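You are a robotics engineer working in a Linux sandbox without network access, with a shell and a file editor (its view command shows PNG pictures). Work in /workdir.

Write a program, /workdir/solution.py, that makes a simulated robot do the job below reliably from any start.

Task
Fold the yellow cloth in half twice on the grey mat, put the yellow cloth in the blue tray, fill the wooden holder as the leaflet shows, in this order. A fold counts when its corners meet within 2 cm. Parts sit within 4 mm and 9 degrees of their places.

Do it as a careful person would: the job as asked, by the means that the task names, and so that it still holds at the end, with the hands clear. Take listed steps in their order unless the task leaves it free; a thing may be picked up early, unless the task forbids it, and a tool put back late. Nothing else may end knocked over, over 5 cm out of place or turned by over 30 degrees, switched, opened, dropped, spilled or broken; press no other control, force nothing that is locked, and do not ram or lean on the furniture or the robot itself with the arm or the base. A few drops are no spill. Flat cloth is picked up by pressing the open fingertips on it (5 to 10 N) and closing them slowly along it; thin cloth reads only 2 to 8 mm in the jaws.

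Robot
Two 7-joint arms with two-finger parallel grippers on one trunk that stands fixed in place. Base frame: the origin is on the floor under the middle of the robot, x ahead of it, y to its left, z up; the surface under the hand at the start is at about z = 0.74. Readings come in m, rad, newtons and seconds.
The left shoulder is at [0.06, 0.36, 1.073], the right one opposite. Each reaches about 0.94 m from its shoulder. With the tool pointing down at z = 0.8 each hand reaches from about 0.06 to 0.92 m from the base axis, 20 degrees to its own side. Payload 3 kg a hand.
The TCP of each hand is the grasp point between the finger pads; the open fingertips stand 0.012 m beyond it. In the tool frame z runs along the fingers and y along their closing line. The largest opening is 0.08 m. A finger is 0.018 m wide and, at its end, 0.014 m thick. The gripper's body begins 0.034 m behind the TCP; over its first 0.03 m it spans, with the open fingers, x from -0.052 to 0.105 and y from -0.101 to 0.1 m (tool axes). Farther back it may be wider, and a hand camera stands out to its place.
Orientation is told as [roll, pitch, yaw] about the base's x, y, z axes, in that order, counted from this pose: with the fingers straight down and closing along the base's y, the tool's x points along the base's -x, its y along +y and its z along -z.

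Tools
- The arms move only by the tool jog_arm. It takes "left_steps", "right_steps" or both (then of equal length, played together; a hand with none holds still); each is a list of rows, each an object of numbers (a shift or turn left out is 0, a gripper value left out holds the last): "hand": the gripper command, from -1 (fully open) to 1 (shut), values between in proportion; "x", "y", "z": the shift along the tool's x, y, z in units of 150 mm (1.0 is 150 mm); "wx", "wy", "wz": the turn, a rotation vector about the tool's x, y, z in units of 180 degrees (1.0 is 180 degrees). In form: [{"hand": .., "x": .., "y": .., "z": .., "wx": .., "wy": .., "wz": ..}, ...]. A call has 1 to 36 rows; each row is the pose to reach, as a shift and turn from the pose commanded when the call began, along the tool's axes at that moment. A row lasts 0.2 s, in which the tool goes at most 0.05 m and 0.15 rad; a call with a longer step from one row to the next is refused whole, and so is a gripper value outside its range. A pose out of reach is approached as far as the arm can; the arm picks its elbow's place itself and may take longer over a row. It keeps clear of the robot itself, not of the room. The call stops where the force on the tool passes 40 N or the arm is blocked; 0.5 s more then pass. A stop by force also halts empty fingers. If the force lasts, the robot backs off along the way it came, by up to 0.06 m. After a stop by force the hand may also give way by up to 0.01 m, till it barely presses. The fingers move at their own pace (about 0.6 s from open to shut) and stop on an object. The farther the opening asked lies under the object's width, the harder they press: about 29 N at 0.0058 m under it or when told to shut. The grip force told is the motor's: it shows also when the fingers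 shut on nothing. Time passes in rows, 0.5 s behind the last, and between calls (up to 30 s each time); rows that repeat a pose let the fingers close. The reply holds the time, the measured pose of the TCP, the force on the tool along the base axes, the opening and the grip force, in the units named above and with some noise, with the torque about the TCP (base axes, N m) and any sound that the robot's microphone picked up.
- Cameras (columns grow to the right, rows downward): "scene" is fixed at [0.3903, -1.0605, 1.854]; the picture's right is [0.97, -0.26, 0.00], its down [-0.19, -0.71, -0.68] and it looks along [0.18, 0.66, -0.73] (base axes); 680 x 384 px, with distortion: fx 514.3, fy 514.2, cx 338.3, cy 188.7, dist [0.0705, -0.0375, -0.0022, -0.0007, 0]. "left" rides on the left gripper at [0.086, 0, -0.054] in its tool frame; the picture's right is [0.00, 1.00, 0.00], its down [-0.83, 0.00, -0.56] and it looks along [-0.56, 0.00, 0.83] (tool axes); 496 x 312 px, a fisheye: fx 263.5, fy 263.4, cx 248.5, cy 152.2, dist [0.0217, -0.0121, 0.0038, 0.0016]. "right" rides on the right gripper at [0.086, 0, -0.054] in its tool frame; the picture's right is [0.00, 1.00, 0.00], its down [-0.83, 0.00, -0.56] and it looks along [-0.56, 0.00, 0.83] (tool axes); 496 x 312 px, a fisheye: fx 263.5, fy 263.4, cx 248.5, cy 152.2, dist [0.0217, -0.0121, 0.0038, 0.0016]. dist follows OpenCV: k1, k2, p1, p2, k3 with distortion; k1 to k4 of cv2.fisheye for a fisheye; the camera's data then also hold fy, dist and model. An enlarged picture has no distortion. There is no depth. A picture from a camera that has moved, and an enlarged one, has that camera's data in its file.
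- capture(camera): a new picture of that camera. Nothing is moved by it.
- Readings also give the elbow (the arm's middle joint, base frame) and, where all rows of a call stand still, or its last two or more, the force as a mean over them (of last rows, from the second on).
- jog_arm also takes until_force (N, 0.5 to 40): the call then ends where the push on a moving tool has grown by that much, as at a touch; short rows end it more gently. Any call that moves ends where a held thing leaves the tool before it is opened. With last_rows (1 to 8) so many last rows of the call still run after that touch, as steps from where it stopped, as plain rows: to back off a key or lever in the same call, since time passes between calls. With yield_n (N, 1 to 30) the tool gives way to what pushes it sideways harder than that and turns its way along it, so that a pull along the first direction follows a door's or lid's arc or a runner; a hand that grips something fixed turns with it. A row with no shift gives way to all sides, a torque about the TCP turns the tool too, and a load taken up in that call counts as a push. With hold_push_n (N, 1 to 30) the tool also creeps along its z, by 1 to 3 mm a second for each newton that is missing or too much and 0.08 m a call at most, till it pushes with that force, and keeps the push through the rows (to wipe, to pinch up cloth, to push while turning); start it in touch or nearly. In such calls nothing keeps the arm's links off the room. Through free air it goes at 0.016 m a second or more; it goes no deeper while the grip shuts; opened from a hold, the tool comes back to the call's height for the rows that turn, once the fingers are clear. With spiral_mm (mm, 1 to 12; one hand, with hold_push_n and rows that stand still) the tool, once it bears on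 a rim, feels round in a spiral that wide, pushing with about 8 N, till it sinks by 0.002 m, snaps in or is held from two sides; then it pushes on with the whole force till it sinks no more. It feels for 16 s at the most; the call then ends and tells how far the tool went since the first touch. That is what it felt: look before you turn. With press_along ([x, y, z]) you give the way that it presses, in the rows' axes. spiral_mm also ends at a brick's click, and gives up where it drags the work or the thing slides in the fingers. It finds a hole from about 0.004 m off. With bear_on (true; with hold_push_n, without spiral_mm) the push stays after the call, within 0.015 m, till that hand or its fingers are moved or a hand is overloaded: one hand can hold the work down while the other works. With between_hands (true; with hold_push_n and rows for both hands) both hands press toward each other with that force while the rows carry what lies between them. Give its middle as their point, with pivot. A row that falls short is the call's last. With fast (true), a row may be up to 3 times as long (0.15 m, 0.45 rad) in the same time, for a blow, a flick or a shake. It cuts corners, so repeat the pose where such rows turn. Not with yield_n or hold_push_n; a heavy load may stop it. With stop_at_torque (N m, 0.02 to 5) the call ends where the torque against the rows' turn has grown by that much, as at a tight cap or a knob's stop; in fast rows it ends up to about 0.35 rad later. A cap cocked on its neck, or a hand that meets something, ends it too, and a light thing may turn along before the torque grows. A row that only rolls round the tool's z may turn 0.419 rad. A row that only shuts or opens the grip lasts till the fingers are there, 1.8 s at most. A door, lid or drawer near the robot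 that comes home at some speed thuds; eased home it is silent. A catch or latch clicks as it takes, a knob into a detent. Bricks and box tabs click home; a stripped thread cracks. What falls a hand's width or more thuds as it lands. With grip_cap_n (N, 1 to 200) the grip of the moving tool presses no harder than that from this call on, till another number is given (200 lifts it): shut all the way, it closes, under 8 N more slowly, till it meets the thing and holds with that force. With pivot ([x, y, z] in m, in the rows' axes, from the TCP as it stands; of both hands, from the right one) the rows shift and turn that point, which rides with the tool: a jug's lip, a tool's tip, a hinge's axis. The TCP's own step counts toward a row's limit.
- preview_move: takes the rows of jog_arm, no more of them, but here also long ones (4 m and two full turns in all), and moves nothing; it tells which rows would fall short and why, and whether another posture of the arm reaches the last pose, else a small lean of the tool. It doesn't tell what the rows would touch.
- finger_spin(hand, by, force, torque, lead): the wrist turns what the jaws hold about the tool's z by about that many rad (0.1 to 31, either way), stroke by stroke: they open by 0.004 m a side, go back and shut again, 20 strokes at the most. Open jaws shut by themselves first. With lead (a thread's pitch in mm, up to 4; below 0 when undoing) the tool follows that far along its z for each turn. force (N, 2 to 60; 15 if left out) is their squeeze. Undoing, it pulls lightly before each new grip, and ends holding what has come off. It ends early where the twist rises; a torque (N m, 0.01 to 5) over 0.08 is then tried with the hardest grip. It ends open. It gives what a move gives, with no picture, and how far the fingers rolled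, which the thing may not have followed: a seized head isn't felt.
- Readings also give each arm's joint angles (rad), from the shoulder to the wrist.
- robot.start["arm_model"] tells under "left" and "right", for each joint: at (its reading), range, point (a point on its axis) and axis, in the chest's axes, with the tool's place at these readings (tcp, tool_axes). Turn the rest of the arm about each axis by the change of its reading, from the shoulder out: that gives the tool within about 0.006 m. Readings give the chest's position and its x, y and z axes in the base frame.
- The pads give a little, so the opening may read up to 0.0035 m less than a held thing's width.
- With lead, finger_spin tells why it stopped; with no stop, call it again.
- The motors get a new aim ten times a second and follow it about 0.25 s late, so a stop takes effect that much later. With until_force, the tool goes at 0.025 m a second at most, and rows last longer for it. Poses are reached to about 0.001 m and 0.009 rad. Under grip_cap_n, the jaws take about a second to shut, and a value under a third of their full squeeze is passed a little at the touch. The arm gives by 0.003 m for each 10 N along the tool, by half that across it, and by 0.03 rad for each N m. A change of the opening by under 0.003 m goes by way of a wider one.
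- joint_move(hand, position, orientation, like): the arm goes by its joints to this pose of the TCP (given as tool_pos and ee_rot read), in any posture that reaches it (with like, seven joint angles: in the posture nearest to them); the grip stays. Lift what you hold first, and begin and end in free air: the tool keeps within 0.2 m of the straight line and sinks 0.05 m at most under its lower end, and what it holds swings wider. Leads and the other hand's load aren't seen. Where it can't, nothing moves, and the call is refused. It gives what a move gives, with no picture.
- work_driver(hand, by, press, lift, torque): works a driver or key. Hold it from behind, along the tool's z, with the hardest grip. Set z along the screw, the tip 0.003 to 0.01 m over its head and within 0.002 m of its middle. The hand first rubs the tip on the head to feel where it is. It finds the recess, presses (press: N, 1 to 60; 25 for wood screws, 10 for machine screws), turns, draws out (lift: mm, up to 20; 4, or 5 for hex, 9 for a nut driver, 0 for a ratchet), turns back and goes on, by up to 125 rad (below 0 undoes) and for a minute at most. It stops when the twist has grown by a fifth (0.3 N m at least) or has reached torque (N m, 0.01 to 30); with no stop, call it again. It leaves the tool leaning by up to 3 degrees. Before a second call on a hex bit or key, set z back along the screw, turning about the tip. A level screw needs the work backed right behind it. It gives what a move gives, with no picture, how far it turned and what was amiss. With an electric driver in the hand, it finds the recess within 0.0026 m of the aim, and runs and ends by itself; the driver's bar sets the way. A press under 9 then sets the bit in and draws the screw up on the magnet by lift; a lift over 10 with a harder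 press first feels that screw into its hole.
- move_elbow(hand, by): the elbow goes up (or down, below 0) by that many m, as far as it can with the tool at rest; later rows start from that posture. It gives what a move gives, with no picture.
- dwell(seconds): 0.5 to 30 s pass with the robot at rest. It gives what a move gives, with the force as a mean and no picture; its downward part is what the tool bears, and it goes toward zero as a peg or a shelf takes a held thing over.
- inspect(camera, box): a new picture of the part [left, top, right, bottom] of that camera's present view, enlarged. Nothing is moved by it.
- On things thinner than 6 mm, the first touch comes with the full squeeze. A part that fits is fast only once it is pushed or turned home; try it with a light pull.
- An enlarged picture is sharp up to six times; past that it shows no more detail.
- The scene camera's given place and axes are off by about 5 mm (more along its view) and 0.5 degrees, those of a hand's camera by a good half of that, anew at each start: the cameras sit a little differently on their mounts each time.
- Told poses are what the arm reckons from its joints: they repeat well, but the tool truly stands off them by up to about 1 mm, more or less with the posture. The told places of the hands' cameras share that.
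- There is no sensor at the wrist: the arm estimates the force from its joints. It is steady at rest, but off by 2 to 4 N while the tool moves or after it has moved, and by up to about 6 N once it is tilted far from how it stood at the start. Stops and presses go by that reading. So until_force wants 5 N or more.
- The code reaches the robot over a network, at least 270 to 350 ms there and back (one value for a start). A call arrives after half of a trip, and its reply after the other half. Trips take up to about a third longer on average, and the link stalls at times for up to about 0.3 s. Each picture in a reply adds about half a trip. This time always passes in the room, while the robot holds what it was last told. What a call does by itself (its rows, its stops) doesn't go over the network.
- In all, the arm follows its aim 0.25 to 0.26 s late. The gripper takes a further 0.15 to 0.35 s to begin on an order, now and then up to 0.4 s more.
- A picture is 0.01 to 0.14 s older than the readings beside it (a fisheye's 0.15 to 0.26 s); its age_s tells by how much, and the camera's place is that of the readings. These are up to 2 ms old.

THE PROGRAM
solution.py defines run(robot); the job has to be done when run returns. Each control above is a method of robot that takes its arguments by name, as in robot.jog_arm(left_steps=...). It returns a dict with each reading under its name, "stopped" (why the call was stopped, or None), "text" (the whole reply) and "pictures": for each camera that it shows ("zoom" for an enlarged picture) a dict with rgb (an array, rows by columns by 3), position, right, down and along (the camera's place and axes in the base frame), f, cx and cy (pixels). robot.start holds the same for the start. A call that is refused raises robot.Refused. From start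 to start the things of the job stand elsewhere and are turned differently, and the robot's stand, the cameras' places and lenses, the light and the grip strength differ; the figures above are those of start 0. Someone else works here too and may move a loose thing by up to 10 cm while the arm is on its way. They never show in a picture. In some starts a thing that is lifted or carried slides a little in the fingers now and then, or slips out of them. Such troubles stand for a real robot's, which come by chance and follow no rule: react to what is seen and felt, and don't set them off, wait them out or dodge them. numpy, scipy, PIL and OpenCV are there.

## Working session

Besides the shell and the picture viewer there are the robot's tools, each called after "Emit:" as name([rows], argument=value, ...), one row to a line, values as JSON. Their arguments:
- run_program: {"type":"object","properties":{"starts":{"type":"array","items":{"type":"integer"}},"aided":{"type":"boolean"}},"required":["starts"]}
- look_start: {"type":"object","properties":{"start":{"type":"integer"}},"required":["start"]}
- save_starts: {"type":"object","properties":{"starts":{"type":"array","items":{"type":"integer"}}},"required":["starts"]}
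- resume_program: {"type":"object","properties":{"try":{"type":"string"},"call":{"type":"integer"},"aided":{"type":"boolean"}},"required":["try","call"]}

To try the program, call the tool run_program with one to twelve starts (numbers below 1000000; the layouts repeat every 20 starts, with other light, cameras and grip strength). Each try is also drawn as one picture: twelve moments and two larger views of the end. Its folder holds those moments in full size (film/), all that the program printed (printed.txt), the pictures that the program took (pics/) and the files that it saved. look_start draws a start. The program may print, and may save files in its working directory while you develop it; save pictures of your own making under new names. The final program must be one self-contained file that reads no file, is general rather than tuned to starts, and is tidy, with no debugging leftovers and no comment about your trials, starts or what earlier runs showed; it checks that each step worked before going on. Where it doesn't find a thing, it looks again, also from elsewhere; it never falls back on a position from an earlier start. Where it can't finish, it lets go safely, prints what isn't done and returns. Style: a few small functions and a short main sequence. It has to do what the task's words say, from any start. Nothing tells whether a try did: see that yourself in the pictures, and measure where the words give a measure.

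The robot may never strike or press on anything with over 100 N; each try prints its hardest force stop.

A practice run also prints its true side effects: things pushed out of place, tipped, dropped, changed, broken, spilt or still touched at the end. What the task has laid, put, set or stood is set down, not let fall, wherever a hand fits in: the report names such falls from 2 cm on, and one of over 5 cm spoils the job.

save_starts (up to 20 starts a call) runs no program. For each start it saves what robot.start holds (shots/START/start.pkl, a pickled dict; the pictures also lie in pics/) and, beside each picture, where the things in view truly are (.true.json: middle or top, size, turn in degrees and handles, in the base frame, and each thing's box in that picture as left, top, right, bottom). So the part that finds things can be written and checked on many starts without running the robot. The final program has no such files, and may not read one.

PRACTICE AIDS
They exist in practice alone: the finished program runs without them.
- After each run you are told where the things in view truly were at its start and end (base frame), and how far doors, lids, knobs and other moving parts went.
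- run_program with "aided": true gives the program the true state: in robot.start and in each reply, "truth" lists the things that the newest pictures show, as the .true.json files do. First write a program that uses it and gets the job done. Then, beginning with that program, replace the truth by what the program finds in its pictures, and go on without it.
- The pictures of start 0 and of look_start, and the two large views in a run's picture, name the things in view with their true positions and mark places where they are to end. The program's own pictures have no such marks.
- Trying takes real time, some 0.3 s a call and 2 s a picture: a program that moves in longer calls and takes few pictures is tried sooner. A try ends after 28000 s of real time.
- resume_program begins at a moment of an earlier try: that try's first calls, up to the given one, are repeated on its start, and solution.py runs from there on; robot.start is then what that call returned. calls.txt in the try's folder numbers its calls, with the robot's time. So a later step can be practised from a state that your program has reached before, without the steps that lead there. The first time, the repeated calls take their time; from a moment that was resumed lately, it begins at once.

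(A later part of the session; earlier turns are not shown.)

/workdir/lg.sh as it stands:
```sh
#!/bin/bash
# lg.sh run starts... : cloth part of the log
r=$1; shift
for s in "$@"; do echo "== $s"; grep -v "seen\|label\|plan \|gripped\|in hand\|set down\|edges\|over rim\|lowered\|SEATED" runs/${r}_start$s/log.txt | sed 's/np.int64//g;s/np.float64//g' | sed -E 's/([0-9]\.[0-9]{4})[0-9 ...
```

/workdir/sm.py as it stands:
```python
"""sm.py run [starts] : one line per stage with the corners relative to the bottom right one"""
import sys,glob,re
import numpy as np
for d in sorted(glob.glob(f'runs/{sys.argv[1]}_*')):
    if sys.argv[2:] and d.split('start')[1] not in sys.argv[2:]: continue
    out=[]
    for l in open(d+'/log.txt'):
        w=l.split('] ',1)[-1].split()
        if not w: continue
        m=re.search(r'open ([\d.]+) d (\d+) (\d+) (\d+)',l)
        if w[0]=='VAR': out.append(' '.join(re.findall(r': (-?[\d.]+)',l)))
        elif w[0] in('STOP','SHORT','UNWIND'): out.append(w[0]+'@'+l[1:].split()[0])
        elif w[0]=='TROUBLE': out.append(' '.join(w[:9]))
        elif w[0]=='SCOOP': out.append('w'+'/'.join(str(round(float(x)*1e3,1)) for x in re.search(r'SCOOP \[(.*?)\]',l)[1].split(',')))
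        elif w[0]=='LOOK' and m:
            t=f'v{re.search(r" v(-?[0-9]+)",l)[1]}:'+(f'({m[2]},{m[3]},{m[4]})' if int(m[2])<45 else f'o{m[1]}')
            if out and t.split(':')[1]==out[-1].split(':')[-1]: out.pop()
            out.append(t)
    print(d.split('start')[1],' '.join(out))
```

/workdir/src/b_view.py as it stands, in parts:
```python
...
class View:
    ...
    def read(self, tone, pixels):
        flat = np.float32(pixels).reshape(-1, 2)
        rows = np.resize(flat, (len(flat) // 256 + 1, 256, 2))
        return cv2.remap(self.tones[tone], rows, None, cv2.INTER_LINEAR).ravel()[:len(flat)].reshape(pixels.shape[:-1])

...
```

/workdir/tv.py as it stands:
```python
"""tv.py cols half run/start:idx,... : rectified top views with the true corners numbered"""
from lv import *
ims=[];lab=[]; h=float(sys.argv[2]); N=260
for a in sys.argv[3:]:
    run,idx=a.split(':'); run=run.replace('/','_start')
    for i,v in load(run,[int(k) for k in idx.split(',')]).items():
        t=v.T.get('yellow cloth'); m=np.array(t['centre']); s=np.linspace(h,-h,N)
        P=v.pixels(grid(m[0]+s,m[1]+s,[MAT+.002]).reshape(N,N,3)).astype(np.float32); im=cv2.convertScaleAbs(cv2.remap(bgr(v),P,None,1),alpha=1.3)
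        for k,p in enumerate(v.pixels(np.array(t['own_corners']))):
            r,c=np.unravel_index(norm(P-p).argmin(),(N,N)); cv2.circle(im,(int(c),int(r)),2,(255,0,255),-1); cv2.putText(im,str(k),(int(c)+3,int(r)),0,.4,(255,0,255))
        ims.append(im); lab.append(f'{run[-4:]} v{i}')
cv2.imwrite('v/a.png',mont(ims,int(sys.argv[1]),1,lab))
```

Emit:
run_program(starts=[2180,2181,2182,2183,2184,2185,2186,2187,2188,2189,2190,2191], aided=true)

```text
start 2180: the program ran to its end; ended at 1281 s after 561 calls; force stops 0; side effects: none; picture: runs/037_start2180/film.png
truly, at the start (base frame, m): yellow cloth middle [0.63, 0.098, 0.755], its own corners [[0.652, 0.12, 0.741], [0.682, 0.06, 0.741], [0.52, 0.056, 0.741], [0.588, 0.225, 0.743]], 27% lying open; grey mat top [0.78, 0.045, 0.74], turned -90.0 degrees; cloth tray top [0.591, 0.393, 0.744], turned -106.0 degrees; finger cot jar middle [0.632, -0.468, 0.769], turned -78.0 degrees; cleaner bottle middle [0.516, -0.148, 0.79], turned -97.0 degrees; oil bottle middle [0.49, -0.287, 0.787], turned -133.0 degrees; dusting brush middle [0.547, -0.328, 0.787], turned -91.0 degrees; deburring stone middle [0.575, -0.149, 0.777], turned -40.0 degrees; wooden holder middle [0.705, -0.285, 0.754], turned -90.0 degrees; blue tray middle [0.591, 0.393, 0.754], turned -106.0 degrees
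truly, at the end (base frame, m): yellow cloth middle [0.58, 0.39, 0.753], its own corners [[0.562, 0.483, 0.749], [0.554, 0.481, 0.75], [0.54, 0.488, 0.75], [0.541, 0.458, 0.749]], 26% lying open; grey mat top [0.78, 0.045, 0.74], turned -90.0 degrees; cloth tray top [0.591, 0.393, 0.744], turned -106.0 degrees; finger cot jar middle [0.632, -0.468, 0.769], turned -78.0 degrees; cleaner bottle middle [0.57, -0.238, 0.79], turned -96.0 degrees; oil bottle middle [0.49, -0.287, 0.787], turned -133.0 degrees; dusting brush middle [0.547, -0.328, 0.787], turned -91.0 degrees; deburring stone middle [0.539, -0.416, 0.777], turned -120.0 degrees; blue tray middle [0.591, 0.393, 0.754], turned -106.0 degrees
Trying again: the cloth's hem does not lie straight at the table's edge
Trying again: the cloth's hem does not lie straight at the table's edge
Trying again: the cloth's hem does not lie straight at the table's edge
Trying again: a hand did not get to where it was sent
Trying again: the cloth is not in the fingers
Trying again: the cloth is not in the fingers
Trying again: the fingers did not get all of the hem
Trying again: the cloth is not in the fingers
Trying again: the cloth is not in the fingers
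Not done: the cloth does not lie folded in the tray; the holder is not filled

start 2181: the program ran to its end; ended at 535 s after 245 calls; force stops 0; side effects: none; picture: runs/037_start2181/film.png
truly, at the start (base frame, m): yellow cloth middle [0.671, 0.027, 0.755], its own corners [[0.684, 0.049, 0.741], [0.73, -0.003, 0.741], [0.573, -0.042, 0.741], [0.593, 0.153, 0.741]], 33% lying open; grey mat top [0.83, 0.045, 0.74], turned -90.0 degrees; cloth tray top [0.809, 0.371, 0.744], turned -60.0 degrees; finger cot jar middle [0.766, -0.073, 0.769], turned 50.0 degrees; cleaner bottle middle [0.549, -0.289, 0.79], turned 106.0 degrees; oil bottle middle [0.519, -0.123, 0.787], turned -96.0 degrees; dusting brush middle [0.633, -0.369, 0.787], turned -100.0 degrees; deburring stone middle [0.546, -0.211, 0.777], turned -104.0 degrees; wooden holder middle [0.755, -0.285, 0.754], turned -90.0 degrees; leaflet middle [0.969, -0.244, 0.873], turned -76.0 degrees
truly, at the end (base frame, m): yellow cloth middle [0.809, 0.379, 0.753], its own corners [[0.837, 0.472, 0.747], [0.834, 0.471, 0.748], [0.838, 0.468, 0.759], [0.837, 0.474, 0.745]], 24% lying open; grey mat top [0.83, 0.045, 0.74], turned -90.0 degrees; cloth tray top [0.809, 0.371, 0.744], turned -60.0 degrees; finger cot jar middle [0.754, -0.235, 0.775], turned -90.0 degrees; cleaner bottle middle [0.776, -0.297, 0.796], turned -91.0 degrees; oil bottle middle [0.779, -0.352, 0.793], turned -90.0 degrees; dusting brush middle [0.729, -0.352, 0.793], turned -98.0 degrees; deburring stone middle [0.725, -0.296, 0.783], turned -90.0 degrees

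start 2182: the program ran to its end; ended at 599 s after 284 calls; force stops 0; side effects: none; picture: runs/037_start2182/film.png
truly, at the start (base frame, m): yellow cloth middle [0.775, 0.117, 0.758], its own corners [[0.789, 0.141, 0.745], [0.832, 0.084, 0.741], [0.676, 0.083, 0.741], [0.699, 0.249, 0.742]], 34% lying open; grey mat top [0.93, 0.095, 0.74], turned -90.0 degrees; cloth tray top [0.784, 0.411, 0.744], turned -67.0 degrees; finger cot jar middle [0.678, -0.414, 0.769], turned 155.0 degrees; cleaner bottle middle [0.667, -0.159, 0.79], turned 149.0 degrees; oil bottle middle [0.81, -0.374, 0.787], turned -108.0 degrees; dusting brush middle [0.653, -0.237, 0.787], turned -105.0 degrees; deburring stone middle [0.745, -0.16, 0.777], turned -38.0 degrees
truly, at the end (base frame, m): yellow cloth middle [0.78, 0.407, 0.749], its own corners [[0.688, 0.453, 0.747], [0.702, 0.457, 0.751], [0.703, 0.455, 0.756], [0.688, 0.455, 0.745]], 27% lying open; grey mat top [0.93, 0.095, 0.74], turned -90.0 degrees; cloth tray top [0.784, 0.411, 0.744], turned -67.0 degrees; finger cot jar middle [0.854, -0.182, 0.775], turned -90.0 degrees; cleaner bottle middle [0.876, -0.247, 0.796], turned -88.0 degrees; oil bottle middle [0.88, -0.301, 0.793], turned -87.0 degrees; dusting brush middle [0.828, -0.302, 0.793], turned -108.0 degrees; deburring stone middle [0.824, -0.247, 0.783], turned 92.0 degrees
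Trying again: the dusting brush did not go into its pocket
Trying again: the dusting brush did not go into its pocket
Trying again: the dusting brush did not go into its pocket

start 2183: the program ran to its end; ended at 554 s after 259 calls; force stops 0; side effects: none; picture: runs/037_start2183/film.png
truly, at the start (base frame, m): yellow cloth middle [0.722, 0.027, 0.757], its own corners [[0.718, 0.045, 0.741], [0.781, 0.016, 0.741], [0.678, -0.082, 0.741], [0.595, 0.093, 0.742]], 31% lying open; grey mat top [0.88, 0.045, 0.74], turned -90.0 degrees; cloth tray top [0.845, 0.363, 0.744], turned -110.0 degrees; finger cot jar middle [0.654, -0.267, 0.769], turned 81.0 degrees; cleaner bottle middle [0.592, -0.069, 0.79], turned -98.0 degrees; oil bottle middle [0.709, -0.173, 0.787], turned 44.0 degrees; dusting brush middle [0.686, -0.36, 0.787], turned -86.0 degrees; deburring stone middle [0.594, -0.198, 0.777], turned -65.0 degrees; blue tray middle [0.845, 0.363, 0.754], turned -110.0 degrees; wooden holder middle [0.805, -0.285, 0.754], turned -90.0 degrees
truly, at the end (base frame, m): yellow cloth middle [0.834, 0.362, 0.753], its own corners [[0.812, 0.46, 0.747], [0.809, 0.454, 0.748], [0.81, 0.455, 0.756], [0.817, 0.46, 0.745]], 25% lying open; grey mat top [0.88, 0.045, 0.74], turned -90.0 degrees; cloth tray top [0.845, 0.363, 0.744], turned -110.0 degrees; finger cot jar middle [0.806, -0.232, 0.775], turned -90.0 degrees; cleaner bottle middle [0.827, -0.297, 0.796], turned -90.0 degrees; oil bottle middle [0.829, -0.351, 0.793], turned -92.0 degrees; dusting brush middle [0.779, -0.352, 0.793], turned -85.0 degrees; deburring stone middle [0.776, -0.296, 0.783], turned 90.0 degrees

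start 2184: the program ran to its end; ended at 1010 s after 438 calls; force stops 0; side effects: none; picture: runs/037_start2184/film.png
truly, at the start (base frame, m): yellow cloth middle [0.791, 0.09, 0.76], its own corners [[0.798, 0.121, 0.743], [0.859, 0.069, 0.741], [0.714, 0.002, 0.741], [0.701, 0.204, 0.741]], 32% lying open; grey mat top [0.93, 0.095, 0.74], turned -90.0 degrees; cloth tray top [0.787, 0.4, 0.744], turned -93.0 degrees; finger cot jar middle [0.867, -0.398, 0.769], turned -125.0 degrees; cleaner bottle middle [0.632, -0.199, 0.79], turned -25.0 degrees; oil bottle middle [0.695, -0.168, 0.787], turned 44.0 degrees; dusting brush middle [0.742, -0.327, 0.787], turned -81.0 degrees; deburring stone middle [0.787, -0.079, 0.777], turned -64.0 degrees; blue tray middle [0.787, 0.4, 0.754], turned -93.0 degrees
truly, at the end (base frame, m): yellow cloth middle [0.755, 0.122, 0.753], its own corners [[0.651, 0.122, 0.741], [0.719, 0.09, 0.746], [0.823, 0.055, 0.751], [0.735, 0.034, 0.741]], 26% lying open; grey mat top [0.93, 0.095, 0.74], turned -90.0 degrees; cloth tray top [0.787, 0.401, 0.744], turned -93.0 degrees; finger cot jar middle [0.867, -0.398, 0.769], turned -125.0 degrees; cleaner bottle middle [0.632, -0.199, 0.79], turned -25.0 degrees; oil bottle middle [0.695, -0.168, 0.787], turned 44.0 degrees; dusting brush middle [0.742, -0.327, 0.787], turned -81.0 degrees; deburring stone middle [0.7, -0.254, 0.777], turned 90.0 degrees
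Trying again: the cloth's hem does not lie straight at the table's edge
Trying again: the cloth's hem does not lie straight at the table's edge
Trying again: the cloth's hem does not lie straight at the table's edge
Trying again: the cloth is not in the fingers
Trying again: the cloth is not in the fingers
Trying again: a hand did not get to where it was sent
Trying again: a hand did not get to where it was sent
Trying again: the cloth is not in the fingers
Trying again: the cloth is not in the fingers
Trying again: the cloth is not in the fingers
Not done: the cloth does not lie folded in the tray; the holder is not filled

start 2185: the program ran to its end; ended at 559 s after 259 calls; force stops 1, the hardest at 40 N; side effects: none; picture: runs/037_start2185/film.png
truly, at the start (base frame, m): yellow cloth middle [0.725, 0.081, 0.757], its own corners [[0.713, 0.114, 0.745], [0.777, 0.083, 0.741], [0.685, -0.024, 0.741], [0.592, 0.135, 0.742]], 30% lying open; grey mat top [0.83, 0.045, 0.74], turned -90.0 degrees; cloth tray top [0.794, 0.265, 0.744], turned -90.0 degrees; finger cot jar middle [0.604, -0.414, 0.769], turned -152.0 degrees; cleaner bottle middle [0.625, -0.064, 0.79], turned 98.0 degrees; oil bottle middle [0.596, -0.239, 0.787], turned 154.0 degrees; dusting brush middle [0.55, -0.321, 0.787], turned -109.0 degrees; deburring stone middle [0.652, -0.243, 0.777], turned -70.0 degrees; wooden holder middle [0.755, -0.285, 0.754], turned -90.0 degrees; blue tray middle [0.794, 0.265, 0.754], turned -90.0 degrees
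truly, at the end (base frame, m): yellow cloth middle [0.79, 0.261, 0.75], its own corners [[0.72, 0.336, 0.747], [0.734, 0.338, 0.748], [0.735, 0.333, 0.758], [0.72, 0.338, 0.745]], 27% lying open; grey mat top [0.83, 0.045, 0.74], turned -90.0 degrees; cloth tray top [0.794, 0.265, 0.744], turned -90.0 degrees; finger cot jar middle [0.754, -0.232, 0.775], turned -90.0 degrees; cleaner bottle middle [0.778, -0.297, 0.796], turned -90.0 degrees; oil bottle middle [0.78, -0.351, 0.793], turned -89.0 degrees; dusting brush middle [0.728, -0.351, 0.793], turned -108.0 degrees; deburring stone middle [0.724, -0.298, 0.783], turned -90.0 degrees

start 2186: the program ran to its end; ended at 1134 s after 507 calls; force stops 0; side effects: none; picture: runs/037_start2186/film.png
truly, at the start (base frame, m): yellow cloth middle [0.64, 0.078, 0.758], its own corners [[0.64, 0.116, 0.741], [0.697, 0.065, 0.741], [0.604, -0.036, 0.741], [0.52, 0.16, 0.741]], 31% lying open; grey mat top [0.78, 0.045, 0.74], turned -90.0 degrees; cloth tray top [0.605, 0.34, 0.744], turned -59.0 degrees; finger cot jar middle [0.555, -0.152, 0.769], turned 34.0 degrees; cleaner bottle middle [0.673, -0.115, 0.79], turned -2.0 degrees; oil bottle middle [0.476, -0.438, 0.787], turned 72.0 degrees; dusting brush middle [0.514, -0.22, 0.787], turned -96.0 degrees; deburring stone middle [0.593, -0.254, 0.777], turned -91.0 degrees; wooden holder middle [0.705, -0.285, 0.754], turned -90.0 degrees; blue tray middle [0.605, 0.34, 0.754], turned -59.0 degrees; leaflet middle [0.965, -0.359, 0.873], turned -91.0 degrees
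truly, at the end (base frame, m): yellow cloth middle [0.605, 0.347, 0.753], its own corners [[0.644, 0.433, 0.753], [0.64, 0.425, 0.766], [0.639, 0.447, 0.752], [0.621, 0.444, 0.75]], 26% lying open; grey mat top [0.78, 0.045, 0.74], turned -90.0 degrees; cloth tray top [0.605, 0.341, 0.744], turned -59.0 degrees; finger cot jar middle [0.705, -0.233, 0.775], turned -90.0 degrees; cleaner bottle middle [0.727, -0.298, 0.796], turned -90.0 degrees; oil bottle middle [0.728, -0.352, 0.793], turned -90.0 degrees; dusting brush middle [0.679, -0.352, 0.793], turned -96.0 degrees; deburring stone middle [0.675, -0.298, 0.783], turned 91.0 degrees; blue tray middle [0.605, 0.341, 0.754], turned -59.0 degrees
Trying again: the cleaner bottle slipped
Trying again: the cloth's hem does not lie straight at the table's edge
Trying again: the cloth's hem does not lie straight at the table's edge
Trying again: the cloth's hem does not lie straight at the table's edge
Trying again: the cloth does not show

start 2187: the program ran to its end; ended at 1057 s after 484 calls; force stops 0; side effects: none; picture: runs/037_start2187/film.png
truly, at the start (base frame, m): yellow cloth middle [0.714, 0.106, 0.758], its own corners [[0.72, 0.129, 0.743], [0.766, 0.077, 0.741], [0.625, 0.044, 0.741], [0.611, 0.206, 0.742]], 29% lying open; grey mat top [0.88, 0.045, 0.74], turned -90.0 degrees; cloth tray top [0.828, 0.415, 0.744], turned -122.0 degrees; finger cot jar middle [0.589, -0.444, 0.769], turned 74.0 degrees; cleaner bottle middle [0.813, -0.14, 0.79], turned 68.0 degrees; oil bottle middle [0.731, -0.443, 0.787], turned 56.0 degrees; dusting brush middle [0.674, -0.264, 0.787], turned -123.0 degrees; deburring stone middle [0.719, -0.153, 0.777], turned -35.0 degrees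; wooden holder middle [0.805, -0.285, 0.754], turned -90.0 degrees
truly, at the end (base frame, m): yellow cloth middle [0.654, 0.144, 0.741], its own corners [[0.521, 0.283, 0.715], [0.513, 0.001, 0.729], [0.805, 0.001, 0.742], [0.79, 0.292, 0.752]], 94% lying open; grey mat top [0.88, 0.045, 0.74], turned -90.0 degrees; cloth tray top [0.83, 0.416, 0.744], turned -121.0 degrees; finger cot jar middle [0.589, -0.444, 0.769], turned 74.0 degrees; cleaner bottle middle [0.813, -0.14, 0.79], turned 68.0 degrees; oil bottle middle [0.731, -0.443, 0.787], turned 56.0 degrees; dusting brush middle [0.674, -0.264, 0.787], turned -123.0 degrees; deburring stone middle [0.719, -0.153, 0.777], turned -35.0 degrees
Trying again: the cloth's hem does not lie straight at the table's edge
Trying again: the cloth's hem does not lie straight at the table's edge
Trying again: the cloth's hem does not lie straight at the table's edge
Trying again: the cloth is not in the fingers
Trying again: the cloth's hem does not lie straight at the table's edge
Trying again: the cloth's hem does not lie straight at the table's edge
Trying again: the cloth's hem does not lie straight at the table's edge
Trying again: the cloth does not show
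Trying again: a hand did not get to where it was sent
Trying again: a hand did not get to where it was sent
Trying again: a hand did not get to where it was sent
Trying again: the cloth's hem does not lie straight at the table's edge
Not done: the cloth does not lie folded in the tray; the holder is not filled

start 2188: the program ran to its end; ended at 1044 s after 482 calls; force stops 0; side effects: none; picture: runs/037_start2188/film.png
truly, at the start (base frame, m): yellow cloth middle [0.729, 0.059, 0.759], its own corners [[0.727, 0.076, 0.741], [0.78, 0.031, 0.741], [0.643, -0.009, 0.741], [0.636, 0.174, 0.742]], 32% lying open; grey mat top [0.88, -0.005, 0.74], turned -90.0 degrees; cloth tray top [0.856, 0.309, 0.744], turned -110.0 degrees; finger cot jar middle [0.745, -0.555, 0.769], turned 74.0 degrees; cleaner bottle middle [0.795, -0.193, 0.79], turned -109.0 degrees; oil bottle middle [0.703, -0.251, 0.787], turned -80.0 degrees; dusting brush middle [0.63, -0.351, 0.787], turned -70.0 degrees; deburring stone middle [0.635, -0.225, 0.777], turned -59.0 degrees; wooden holder middle [0.805, -0.335, 0.754], turned -90.0 degrees
truly, at the end (base frame, m): yellow cloth middle [0.853, 0.309, 0.755], its own corners [[0.82, 0.398, 0.749], [0.828, 0.388, 0.749], [0.822, 0.397, 0.757], [0.82, 0.407, 0.745]], 24% lying open; grey mat top [0.88, -0.005, 0.74], turned -90.0 degrees; cloth tray top [0.856, 0.309, 0.744], turned -110.0 degrees; finger cot jar middle [0.804, -0.283, 0.775], turned -88.0 degrees; cleaner bottle middle [0.828, -0.348, 0.796], turned -90.0 degrees; oil bottle middle [0.829, -0.4, 0.793], turned -91.0 degrees; dusting brush middle [0.63, -0.351, 0.787], turned -70.0 degrees; deburring stone middle [0.583, -0.226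, 0.746], turned -100.0 degrees
Trying again: the cloth's hem does not lie straight at the table's edge
Trying again: the cloth's hem does not lie straight at the table's edge
Trying again: the cloth's hem does not lie straight at the table's edge
Trying again: the cloth does not show
Trying again: the cloth does not show
Trying again: a hand did not get to where it was sent
Not done: the deburring stone is not in the holder

start 2189: the program ran to its end; ended at 652 s after 299 calls; force stops 0; side effects: none; picture: runs/037_start2189/film.png
truly, at the start (base frame, m): yellow cloth middle [0.693, -0.011, 0.757], its own corners [[0.691, 0.01, 0.741], [0.748, -0.035, 0.741], [0.619, -0.102, 0.741], [0.586, 0.082, 0.741]], 30% lying open; grey mat top [0.88, -0.005, 0.74], turned -90.0 degrees; cloth tray top [0.846, 0.258, 0.744], turned -127.0 degrees; finger cot jar middle [0.668, -0.166, 0.769], turned 146.0 degrees; cleaner bottle middle [0.66, -0.432, 0.79], turned 107.0 degrees; oil bottle middle [0.577, -0.156, 0.787], turned -97.0 degrees; dusting brush middle [0.647, -0.345, 0.787], turned -59.0 degrees; deburring stone middle [0.67, -0.302, 0.777], turned -38.0 degrees; wooden holder middle [0.805, -0.335, 0.754], turned -90.0 degrees
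truly, at the end (base frame, m): yellow cloth middle [0.83, 0.263, 0.754], its own corners [[0.842, 0.36, 0.746], [0.842, 0.355, 0.748], [0.845, 0.355, 0.754], [0.831, 0.358, 0.745]], 25% lying open; grey mat top [0.88, -0.005, 0.74], turned -90.0 degrees; cloth tray top [0.846, 0.258, 0.744], turned -127.0 degrees; finger cot jar middle [0.806, -0.284, 0.775], turned -90.0 degrees; cleaner bottle middle [0.828, -0.347, 0.796], turned -90.0 degrees; oil bottle middle [0.829, -0.402, 0.793], turned -90.0 degrees; dusting brush middle [0.78, -0.401, 0.793], turned -57.0 degrees; deburring stone middle [0.776, -0.348, 0.783], turned 90.0 degrees
Trying again: the dusting brush did not go into its pocket
Trying again: the dusting brush did not go into its pocket
Trying again: the dusting brush did not go into its pocket

start 2190: the program ran to its end; ended at 1332 s after 608 calls; force stops 4, the hardest at 40 N; side effects: none; picture: runs/037_start2190/film.png
truly, at the start (base frame, m): yellow cloth middle [0.545, 0.014, 0.757], its own corners [[0.543, 0.035, 0.741], [0.598, 0.002, 0.741], [0.456, -0.066, 0.741], [0.435, 0.106, 0.741]], 31% lying open; grey mat top [0.73, 0.045, 0.74], turned -90.0 degrees; cloth tray top [0.653, 0.371, 0.744], turned -89.0 degrees; finger cot jar middle [0.489, -0.409, 0.769], turned -170.0 degrees; cleaner bottle middle [0.465, -0.264, 0.79], turned -43.0 degrees; oil bottle middle [0.421, -0.466, 0.787], turned 9.0 degrees; dusting brush middle [0.538, -0.341, 0.787], turned -114.0 degrees; deburring stone middle [0.567, -0.164, 0.777], turned -81.0 degrees; wooden holder middle [0.655, -0.285, 0.754], turned -90.0 degrees; blue tray middle [0.653, 0.371, 0.754], turned -89.0 degrees
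truly, at the end (base frame, m): yellow cloth middle [0.649, 0.369, 0.752], its own corners [[0.6, 0.449, 0.749], [0.61, 0.452, 0.753], [0.578, 0.439, 0.754], [0.597, 0.455, 0.748]], 26% lying open; grey mat top [0.73, 0.045, 0.74], turned -90.0 degrees; cloth tray top [0.653, 0.371, 0.744], turned -89.0 degrees; finger cot jar middle [0.655, -0.233, 0.775], turned -92.0 degrees; cleaner bottle middle [0.677, -0.298, 0.796], turned -93.0 degrees; oil bottle middle [0.679, -0.351, 0.793], turned -94.0 degrees; dusting brush middle [0.588, -0.494, 0.75], turned -50.0 degrees; deburring stone middle [0.626, -0.296, 0.783], turned 90.0 degrees; blue tray middle [0.653, 0.371, 0.754], turned -89.0 degrees; wooden holder middle [0.655, -0.285, 0.754], turned -90.0 degrees
Trying again: the cloth's hem does not lie straight at the table's edge
Trying again: a hand did not get to where it was sent
Trying again: the cloth's hem does not lie straight at the table's edge
Trying again: the pinch was stopped
Trying again: the cloth is not in the fingers
Trying again: the cloth is not in the fingers
Trying again: the cloth does not show
Trying again: the cloth does not show
Trying again: the cloth does not show
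Trying again: the cloth's hem does not lie straight at the table's edge
Trying again: the oil bottle slipped
Trying again: the dusting brush did not go into its pocket
Not done: the dusting brush is not in the holder

start 2191: the program ran to its end; ended at 601 s after 294 calls; force stops 0; side effects: none; picture: runs/037_start2191/film.png
truly, at the start (base frame, m): yellow cloth middle [0.706, 0.113, 0.756], its own corners [[0.694, 0.14, 0.742], [0.77, 0.111, 0.741], [0.669, -0.006, 0.741], [0.577, 0.174, 0.742]], 33% lying open; grey mat top [0.83, 0.045, 0.74], turned -90.0 degrees; cloth tray top [0.708, 0.39, 0.744], turned -66.0 degrees; finger cot jar middle [0.576, -0.437, 0.769], turned -43.0 degrees; cleaner bottle middle [0.676, -0.076, 0.79], turned -157.0 degrees; oil bottle middle [0.582, -0.301, 0.787], turned -56.0 degrees; dusting brush middle [0.665, -0.337, 0.787], turned -80.0 degrees; deburring stone middle [0.578, -0.233, 0.777], turned -74.0 degrees; blue tray middle [0.708, 0.39, 0.754], turned -66.0 degrees; wooden holder middle [0.755, -0.285, 0.754], turned -90.0 degrees
truly, at the end (base frame, m): yellow cloth middle [0.705, 0.385, 0.752], its own corners [[0.618, 0.426, 0.748], [0.626, 0.435, 0.746], [0.622, 0.437, 0.755], [0.611, 0.423, 0.745]], 26% lying open; grey mat top [0.83, 0.045, 0.74], turned -90.0 degrees; cloth tray top [0.708, 0.39, 0.744], turned -66.0 degrees; finger cot jar middle [0.755, -0.233, 0.775], turned -90.0 degrees; cleaner bottle middle [0.778, -0.297, 0.796], turned -92.0 degrees; oil bottle middle [0.779, -0.352, 0.793], turned -92.0 degrees; dusting brush middle [0.665, -0.337, 0.787], turned -80.0 degrees; deburring stone middle [0.589, -0.237, 0.777], turned -90.0 degrees; blue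 tray middle [0.708, 0.39, 0.754], turned -66.0 degrees
Not done: the deburring stone is not in the holder
```

```bash
cd /workdir; for s in 2180 2184 2187; do W=150 ./lg.sh 037 $s | awk '/STEP fold_once/{f=1} f' | head -26 | grep -v "joints\|drawn\|laid\|opened"; echo; done
```

```text
[195 v24] STEP fold_once
[207 v24] pressed [(0.0023), (0.0023)]
[209 v26] slid -0.015 | 700,242,16 711,-45,1 420,-52,-9 415,238,1 top 16 open 0.98 d 285 288 410
[216 v26] pressed [(0.0025), (0.0023)]
[218 v28] slid -0.015 | 700,237,16 701,-49,1 416,-50,-17 416,238,1 top 16 open 0.96 d 284 286 405
[226 v28] pressed [(0.0027), (0.0024)]
[227 v28] LAG [[-0.0, -0.0, 0.003, 0.187, 0.179, 0.177], [0.001, 0.001, 0.004, -0.018, 0.401, 0.224]] [] {'left': array([  0.4565,   0.216 ,   0.812 ,
[229 v30] slid -0.0165 | 699,230,16 692,-55,1 418,-49,-27 416,239,1 top 16 open 0.95 d 275 284 403
[229 v30] TROUBLE the cloth's hem does not lie straight at the table's edge
[240 v31] LOOK [0.298 0.3  ] 0.0851 | 699,230,16 692,-55,1 418,-49,-27 416,239,1 top 16 open 0.95 d 275 284 403
[240 v31] STEP fold_once
[248 v31] pressed [(0.0023), (0.0022)]
[250 v33] slid -0.018 | 699,228,16 687,-58,1 415,-46,-29 415,240,1 top 16 open 0.95 d 274 285 403
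[258 v33] pressed [(0.002), (0.0023)]
[259 v35] slid -0.0165 | 698,223,16 682,-61,1 417,-45,-36 416,241,1 top 16 open 0.94 d 268 283 402
[266 v35] pressed [(0.0022), (0.0022)]
[268 v37] slid -0.015 | 697,219,16 676,-65,1 419,-46,-40 416,242,0 top 16 open 0.93 d 261 282 402
[268 v37] TROUBLE the cloth's hem does not lie straight at the table's edge
[279 v38] LOOK [0.299 0.299] 0.0827 | 697,219,16 676,-65,1 421,-46,-41 416,242,0 top 16 open 0.93 d 259 282 402
[279 v38] STEP fold_once
[288 v38] pressed [(0.0024), (0.0023)]
[289 v40] slid -0.0135 | 697,218,16 674,-67,1 419,-44,-42 416,242,0 top 16 open 0.93 d 260 282 403
[296 v40] pressed [(0.0024), (0.0023)]
[298 v42] slid -0.015 | 696,212,16 667,-71,1 419,-44,-48 416,242,0 top 16 open 0.91 d 254 282 401
[305 v42] pressed [(0.0023), (0.0022)]
[307 v44] slid -0.015 | 695,207,16 661,-76,1 425,-43,-55 415,242,0 top 16 open 0.9 d 245 283 402

[196 v24] STEP fold_once
[210 v24] pressed [(0.0022), (0.0016)]
[212 v26] slid -0.0135 | 569,266,-6 569,-18,12 762,65,2 774,266,4 top 34 open 0.75 d 201 205 350
[219 v26] pressed [(0.0021), (0.0016)]
[220 v28] slid -0.015 | 570,265,-13 568,-18,12 760,67,2 768,269,4 top 34 open 0.74 d 199 202 350
[228 v28] pressed [(0.0021), (0.0016)]
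[229 v30] slid -0.0165 | 567,263,-21 567,-20,12 756,70,2 758,273,4 top 34 open 0.72 d 193 203 350
[229 v30] TROUBLE the cloth's hem does not lie straight at the table's edge
[240 v31] LOOK [0.309 0.24 ] 0.0649 | 567,263,-21 567,-20,12 756,70,2 758,273,4 top 34 open 0.72 d 193 203 350
[240 v31] STEP fold_once
[249 v31] pressed [(0.0019), (0.0017)]
[251 v33] slid -0.015 | 566,262,-21 569,-20,11 756,70,2 758,273,4 top 34 open 0.72 d 194 203 349
[258 v33] pressed [(0.0021), (0.0016)]
[260 v35] slid -0.0165 | 570,261,-28 568,-20,11 754,72,2 751,275,4 top 34 open 0.71 d 184 203 347
[267 v35] pressed [(0.0022), (0.0018)]
[268 v37] slid -0.0165 | 570,259,-32 569,-21,11 752,75,2 745,278,4 top 34 open 0.71 d 180 203 347
[268 v37] TROUBLE the cloth's hem does not lie straight at the table's edge
[279 v38] LOOK [0.237 0.312] 0.0633 | 569,259,-32 569,-21,11 752,75,2 745,278,4 top 34 open 0.71 d 181 203 347
[279 v38] STEP fold_once
[289 v38] pressed [(0.0019), (0.0015)]
[290 v40] slid -0.018 | 571,261,-31 569,-21,11 752,75,2 745,278,4 top 34 open 0.71 d 178 203 347
[298 v40] pressed [(0.0021), (0.0014)]
[299 v42] slid -0.018 | 569,259,-36 569,-22,11 750,78,2 741,281,4 top 34 open 0.7 d 178 203 348
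[306 v42] pressed [(0.002), (0.0015)]
[308 v44] slid -0.018 | 573,258,-41 570,-23,11 748,81,2 735,283,4 top 34 open 0.7 d 170 202 348
[308 v44] TROUBLE the cloth's hem does not lie straight at the table's edge

[123 v16] STEP fold_once
[134 v16] pressed [(0.0028), (0.0014)]
[135 v16] LAG [[0.002, -0.001, 0.004, -0.098, 0.225, 0.407], [0.001, -0.0, 0.005, -0.076, 0.403, 0.11]] [] {'left': array([  0.557,   0.266,   0.812, 
[137 v18] slid -0.018 | 795,289,15 798,-6,17 514,5,7 524,288,-13 top 17 open 0.95 d 272 284 403
[144 v18] pressed [(0.0029), (0.0015)]
[146 v18] LAG [[0.001, 0.0, 0.003, 0.302, 0.184, 0.234], [0.002, 0.001, 0.005, -0.131, 0.234, -0.119]] [] {'left': array([  0.557,   0.266,   0.812, -
[147 v20] slid -0.018 | 781,297,15 797,2,17 512,1,4 525,284,-24 top 17 open 0.93 d 259 285 400
[155 v20] pressed [(0.0029), (0.0014)]
[156 v22] slid -0.018 | 772,303,15 796,8,17 512,-2,1 524,283,-28 top 17 open 0.92 d 252 285 401
[156 v22] TROUBLE the cloth's hem does not lie straight at the table's edge
[167 v23] LOOK [0.295 0.301] 0.082 | 772,303,15 796,8,17 512,-2,2 526,283,-28 top 17 open 0.92 d 251 285 401
[167 v23] STEP fold_once
[176 v23] pressed [(0.0026), (0.0014)]
[178 v25] slid -0.018 | 770,303,16 796,9,17 512,-2,1 524,282,-29 top 17 open 0.91 d 251 285 400
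[185 v25] pressed [(0.0025), (0.0017)]
[186 v25] LAG [[0.002, -0.0, 0.002, -0.101, 0.111, -0.109], [0.002, 0.001, 0.005, -0.126, 0.004, -0.005]] [] {'left': array([  0.557,   0.266,   0.812
[188 v27] slid -0.018 | 764,307,15 796,13,17 512,-3,-1 529,279,-36 top 17 open 0.9 d 242 285 400
[195 v27] pressed [(0.0027), (0.0014)]
[197 v29] slid -0.0165 | 754,313,16 795,20,17 513,-5,-6 529,277,-42 top 17 open 0.89 d 235 284 400
[197 v29] TROUBLE the cloth's hem does not lie straight at the table's edge
[208 v30] LOOK [0.293 0.301] 0.0792 | 754,313,16 795,20,17 513,-5,-6 527,277,-42 top 17 open 0.89 d 237 284 400
[208 v30] STEP fold_once
[217 v30] pressed [(0.0025), (0.0014)]
[220 v32] slid -0.0165 | 751,314,16 795,22,17 514,-6,-7 526,276,-45 top 17 open 0.89 d 236 283 399
[227 v32] pressed [(0.0024), (0.0015)]
[229 v34] slid -0.015 | 743,318,15 793,27,17 514,-8,-10 533,274,-52 top 17 open 0.87 d 225 282 399
```

```bash
cd /workdir && python3 - <<'E'
s=open('sm.py').read()
s=s.replace("elif w[0]=='TROUBLE': out.append(' '.join(w[:9]))","elif w[0]=='TROUBLE': out.append('!'+'_'.join(w[2:7]))\n        elif w[0]=='STEP': out.append({'spread':'SP','gather':'GA','fold_once':'F1','fold_again':'F2','stow':'ST'}[w[1]])")
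s=s.replace("t.split(':')[1]==out[-1].split(':')[-1]","t.split(':')[1]==out[-1].split(':')[-1] and out[-1][0]=='v'")
open('sm.py','w').write(s)
E
python3 sm.py 037 | sed "s/!cloth's_hem_does_not_lie/!hem/g; s/!cloth_is_not_in_the/!lost/g; s/!hand_did_not_get_to/!reach/g"
```

```text
2180 v12:o0.27 SP v19:o0.52 SP v24:o0.98 F1 !hem v31:o0.95 F1 !hem v38:o0.93 F1 !hem v45:o0.9 GA v47:(33,36,138) SP SHORT@370 !reach UNWIND@380 v50:(33,36,138) SP v55:o0.54 SP STOP@460 !lost v59:(33,103,169) GA v70:o0.18 SP !lost v74:(16,22,166) SP v79:o0.59 SP v84:o0.97 F1 w0.0/2.1 !fingers_did_not_get_all SHORT@734 UNWIND@734 v90:o0.93 SP !lost v97:o0.3 SP STOP@830 !lost v105:(44,119,273) SP v116:o0.59 GA v118:o0.37 SP v123:o0.6 SP v128:o0.82 SP v133:o0.92 F1 w1.8/1.8 v143:(16,34,294) F2 w2.1 v149:(9,12,35) ST w5.3
2181 v12:o0.33 SP v17:o0.73 F1 w1.8/2.0 v27:(7,16,297) F2 w3.2 v33:(5,6,10) ST w5.0 v40:(3,3,15) STOP@488
2182 v9:o0.34 SP v14:o0.84 F1 w2.9/1.9 v24:(7,11,293) F2 w3.2 v30:(5,9,12) ST w4.5 v37:(3,5,19) !dusting_brush_did_not_go !dusting_brush_did_not_go !dusting_brush_did_not_go
2183 v16:o0.31 SP v21:o0.88 F1 w2.0/2.0 v33:(8,16,294) F2 w2.3 v39:(6,6,18) ST w4.3 v46:(5,7,14)
2184 v9:o0.32 SP v14:o0.71 SP v19:o0.71 SP v24:o0.73 F1 !hem v31:o0.72 F1 !hem v38:o0.71 F1 !hem v45:o0.7 GA !lost v46:o0.64 GA !lost v47:o0.59 SP v52:o0.4 SP SHORT@418 !reach v53:o0.4 SP SHORT@429 !reach v54:o0.4 GA !lost v55:o0.36 SP v60:o0.61 SP SHORT@543 v65:o0.67 SP !lost v69:o0.42 GA v71:o0.37 SP SHORT@680 v76:o0.54 SP SHORT@728 v81:o0.59 SP !lost SHORT@778 v87:(19,28,159) GA v91:o0.34 SP v96:o0.47 SP v101:o0.68 SP v106:o0.53 GA
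2185 STOP@69 v15:o0.3 SP v20:o0.85 F1 w1.9/1.9 v30:(7,11,292) F2 w2.7 v36:(4,8,12) ST w4.6 v44:(3,11,20)
2186 STOP@42 !cleaner_bottle_slipped v17:o0.31 SP v22:o0.8 SP v27:o0.97 F1 !hem v34:o0.94 F1 !hem v41:o0.89 F1 !hem UNWIND@368 v48:o0.84 GA v50:o0.35 SP !cloth_does_not_show v58:o0.22 SP v63:o0.54 SP v68:o0.38 GA v70:(34,52,166) SP v75:o0.58 SP v80:o0.86 F1 w2.2/1.8 v92:(14,16,293) F2 w2.5 v98:(5,10,24) ST w4.3 v106:(15,16,31) UNWIND@1128
2187 v6:o0.29 SP v11:o0.77 SP v16:o0.96 F1 !hem v23:o0.92 F1 !hem v30:o0.89 F1 !hem v37:o0.85 GA v39:(40,62,168) SP STOP@316 !lost SHORT@337 v45:o0.42 SP UNWIND@393 v50:o0.75 SP v55:o0.95 F1 !hem v62:o0.92 F1 !hem v69:o0.91 F1 !hem v76:o0.88 GA v79:(44,45,232) SP UNWIND@654 v84:o0.28 SP !cloth_does_not_show v92:(29,44,206) SP v97:(36,90,268) GA v99:(39,54,128) SP SHORT@836 !reach v100:(39,54,128) SP SHORT@848 !reach v101:(39,54,128) SP SHORT@860 !reach v102:(39,54,128) GA v104:o0.42 SP SHORT@947 v109:o0.56 SP v116:o0.98 F1 !hem
2188 v9:o0.32 SP v14:o0.89 SP v19:o0.99 F1 !hem v26:o0.97 F1 !hem v33:o0.92 F1 !hem v40:o0.86 GA v42:o0.37 SP !cloth_does_not_show v49:(37,150,202) SP !cloth_does_not_show STOP@451 v57:(19,72,287) SP v62:o0.45 GA v64:(43,78,167) SP SHORT@579 !reach v65:(43,78,167) SP v70:o0.76 SP v75:o0.88 F1 w2.0/1.3 v89:(17,23,294) F2 w2.6 v95:(8,12,20) ST w5.6 v102:(8,10,21)
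2189 v12:o0.3 SP v17:o0.82 F1 w1.9/1.8 v27:(6,14,294) F2 w2.6 v33:(6,9,18) ST w4.3 v40:(5,7,17) !dusting_brush_did_not_go !dusting_brush_did_not_go !dusting_brush_did_not_go STOP@641
2190 v9:o0.31 SP v14:o0.94 F1 !hem v21:o0.96 F1 STOP@173 !reach v26:o0.96 F1 STOP@193 !hem v33:o0.91 GA v35:(18,78,155) SP STOP@278 !pinch_was_stopped UNWIND@294 v38:(18,75,173) SP !lost v43:o0.35 SP v48:(10,211,276) GA !lost v49:(10,188,276) SP !cloth_does_not_show v56:o0.25 SP !cloth_does_not_show v63:o0.2 SP !cloth_does_not_show STOP@622 UNWIND@639 v70:o0.23 GA v72:o0.25 SP UNWIND@729 v77:o0.69 SP v82:o0.79 F1 STOP@813 !hem v89:o0.78 F1 w1.9/1.7 v103:(12,23,286) F2 w2.4 v111:(5,14,29) ST w5.4 v119:(7,11,35) STOP@1057 !oil_bottle_slipped STOP@1268 !dusting_brush_did_not_go
2191 v9:o0.33 SP v14:o0.81 F1 w2.1/2.1 v24:(11,14,296) F2 w2.9 v30:(2,9,20) ST w5.9 v37:(8,10,20)
```

```bash
cd /workdir && python3 tv.py 6 .19 037/2180:12,19,24 037/2184:9,14,19 037/2186:17,22,27 037/2187:6,11,16 037/2188:9,14,19 037/2181:12,17 037/2190:14; for s in 2180 2181 2182 2183 2184 2185 2186 2187 2188 2189 2190 2191; do grep -m1 PINCH runs/037_start$s/log.txt | cut -d'|' -f1 | tr -d '\n'; grep -m1 "span" runs/037_start$s/log.txt | cut -c1-100; done
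```

```text
[109 v14] PINCH [0.0032, 0.0024] [114 v14] span 0.1343 | 518,173,80 500,31,121 539,-3,348 522,191,315 top 372 open 0.13 d 149 198 321
[113 v14] PINCH [0.0028, 0.0038] [121 v14] span 0.2455 | 605,226,81 615,-48,88 599,-40,343 599,222,369 top 369 open 0.1 d 256 263 390
[83 v11] PINCH [0.0027, 0.0039] [91 v11] span 0.2287 | 693,220,80 728,-50,90 699,-25,333 699,233,350 top 365 open 0.07 d 246 259 385
[124 v18] PINCH [0.0027, 0.0027] [132 v18] span 0.2599 | 631,238,80 632,-21,81 649,-46,353 650,248,352 top 361 open 0.1 d 259 273 394
[83 v11] PINCH [0.0026, 0.0029] [91 v11] span 0.26030000000000003 | 693,220,82 659,20,130 700,-31,349 700,268,357 top 377 open 0.1 d
[138 v17] PINCH [0.0024, 0.003] [146 v17] span 0.2364 | 592,91,80 588,-147,110 585,-149,364 600,122,356 top 369 open 0.11 d 240 254 
[166 v19] PINCH [0.0025, 0.0025] [174 v19] span 0.2575 | 542,126,83 531,-95,128 549,-127,347 549,173,358 top 375 open 0.1 d 222 226 3
[49 v8] PINCH [0.0026, 0.0035] [58 v8] span 0.23849999999999996 | 645,240,79 679,-1,114 648,4,352 649,276,351 top 375 open 0.1 d 24
[80 v11] PINCH [0.0026, 0.003] [88 v11] span 0.2525 | 634,151,82 669,-96,109 638,-115,359 648,185,353 top 371 open 0.09 d 251 253 3
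[116 v14] PINCH [0.0029, 0.0026] [124 v14] span 0.2601 | 631,106,82 664,-146,113 651,-159,349 650,138,354 top 368 open 0.11 d 237 256
[76 v11] PINCH [0.0028, 0.0089] [84 v11] span 0.2602 | 482,209,79 532,-53,89 486,-55,361 499,218,348 top 367 open 0.1 d 267 270 386
[84 v11] PINCH [0.0027, 0.0034] [93 v11] span 0.2582 | 572,194,81 625,-65,113 600,-72,348 600,231,349 top 359 open 0.11 d 236 266 37
```

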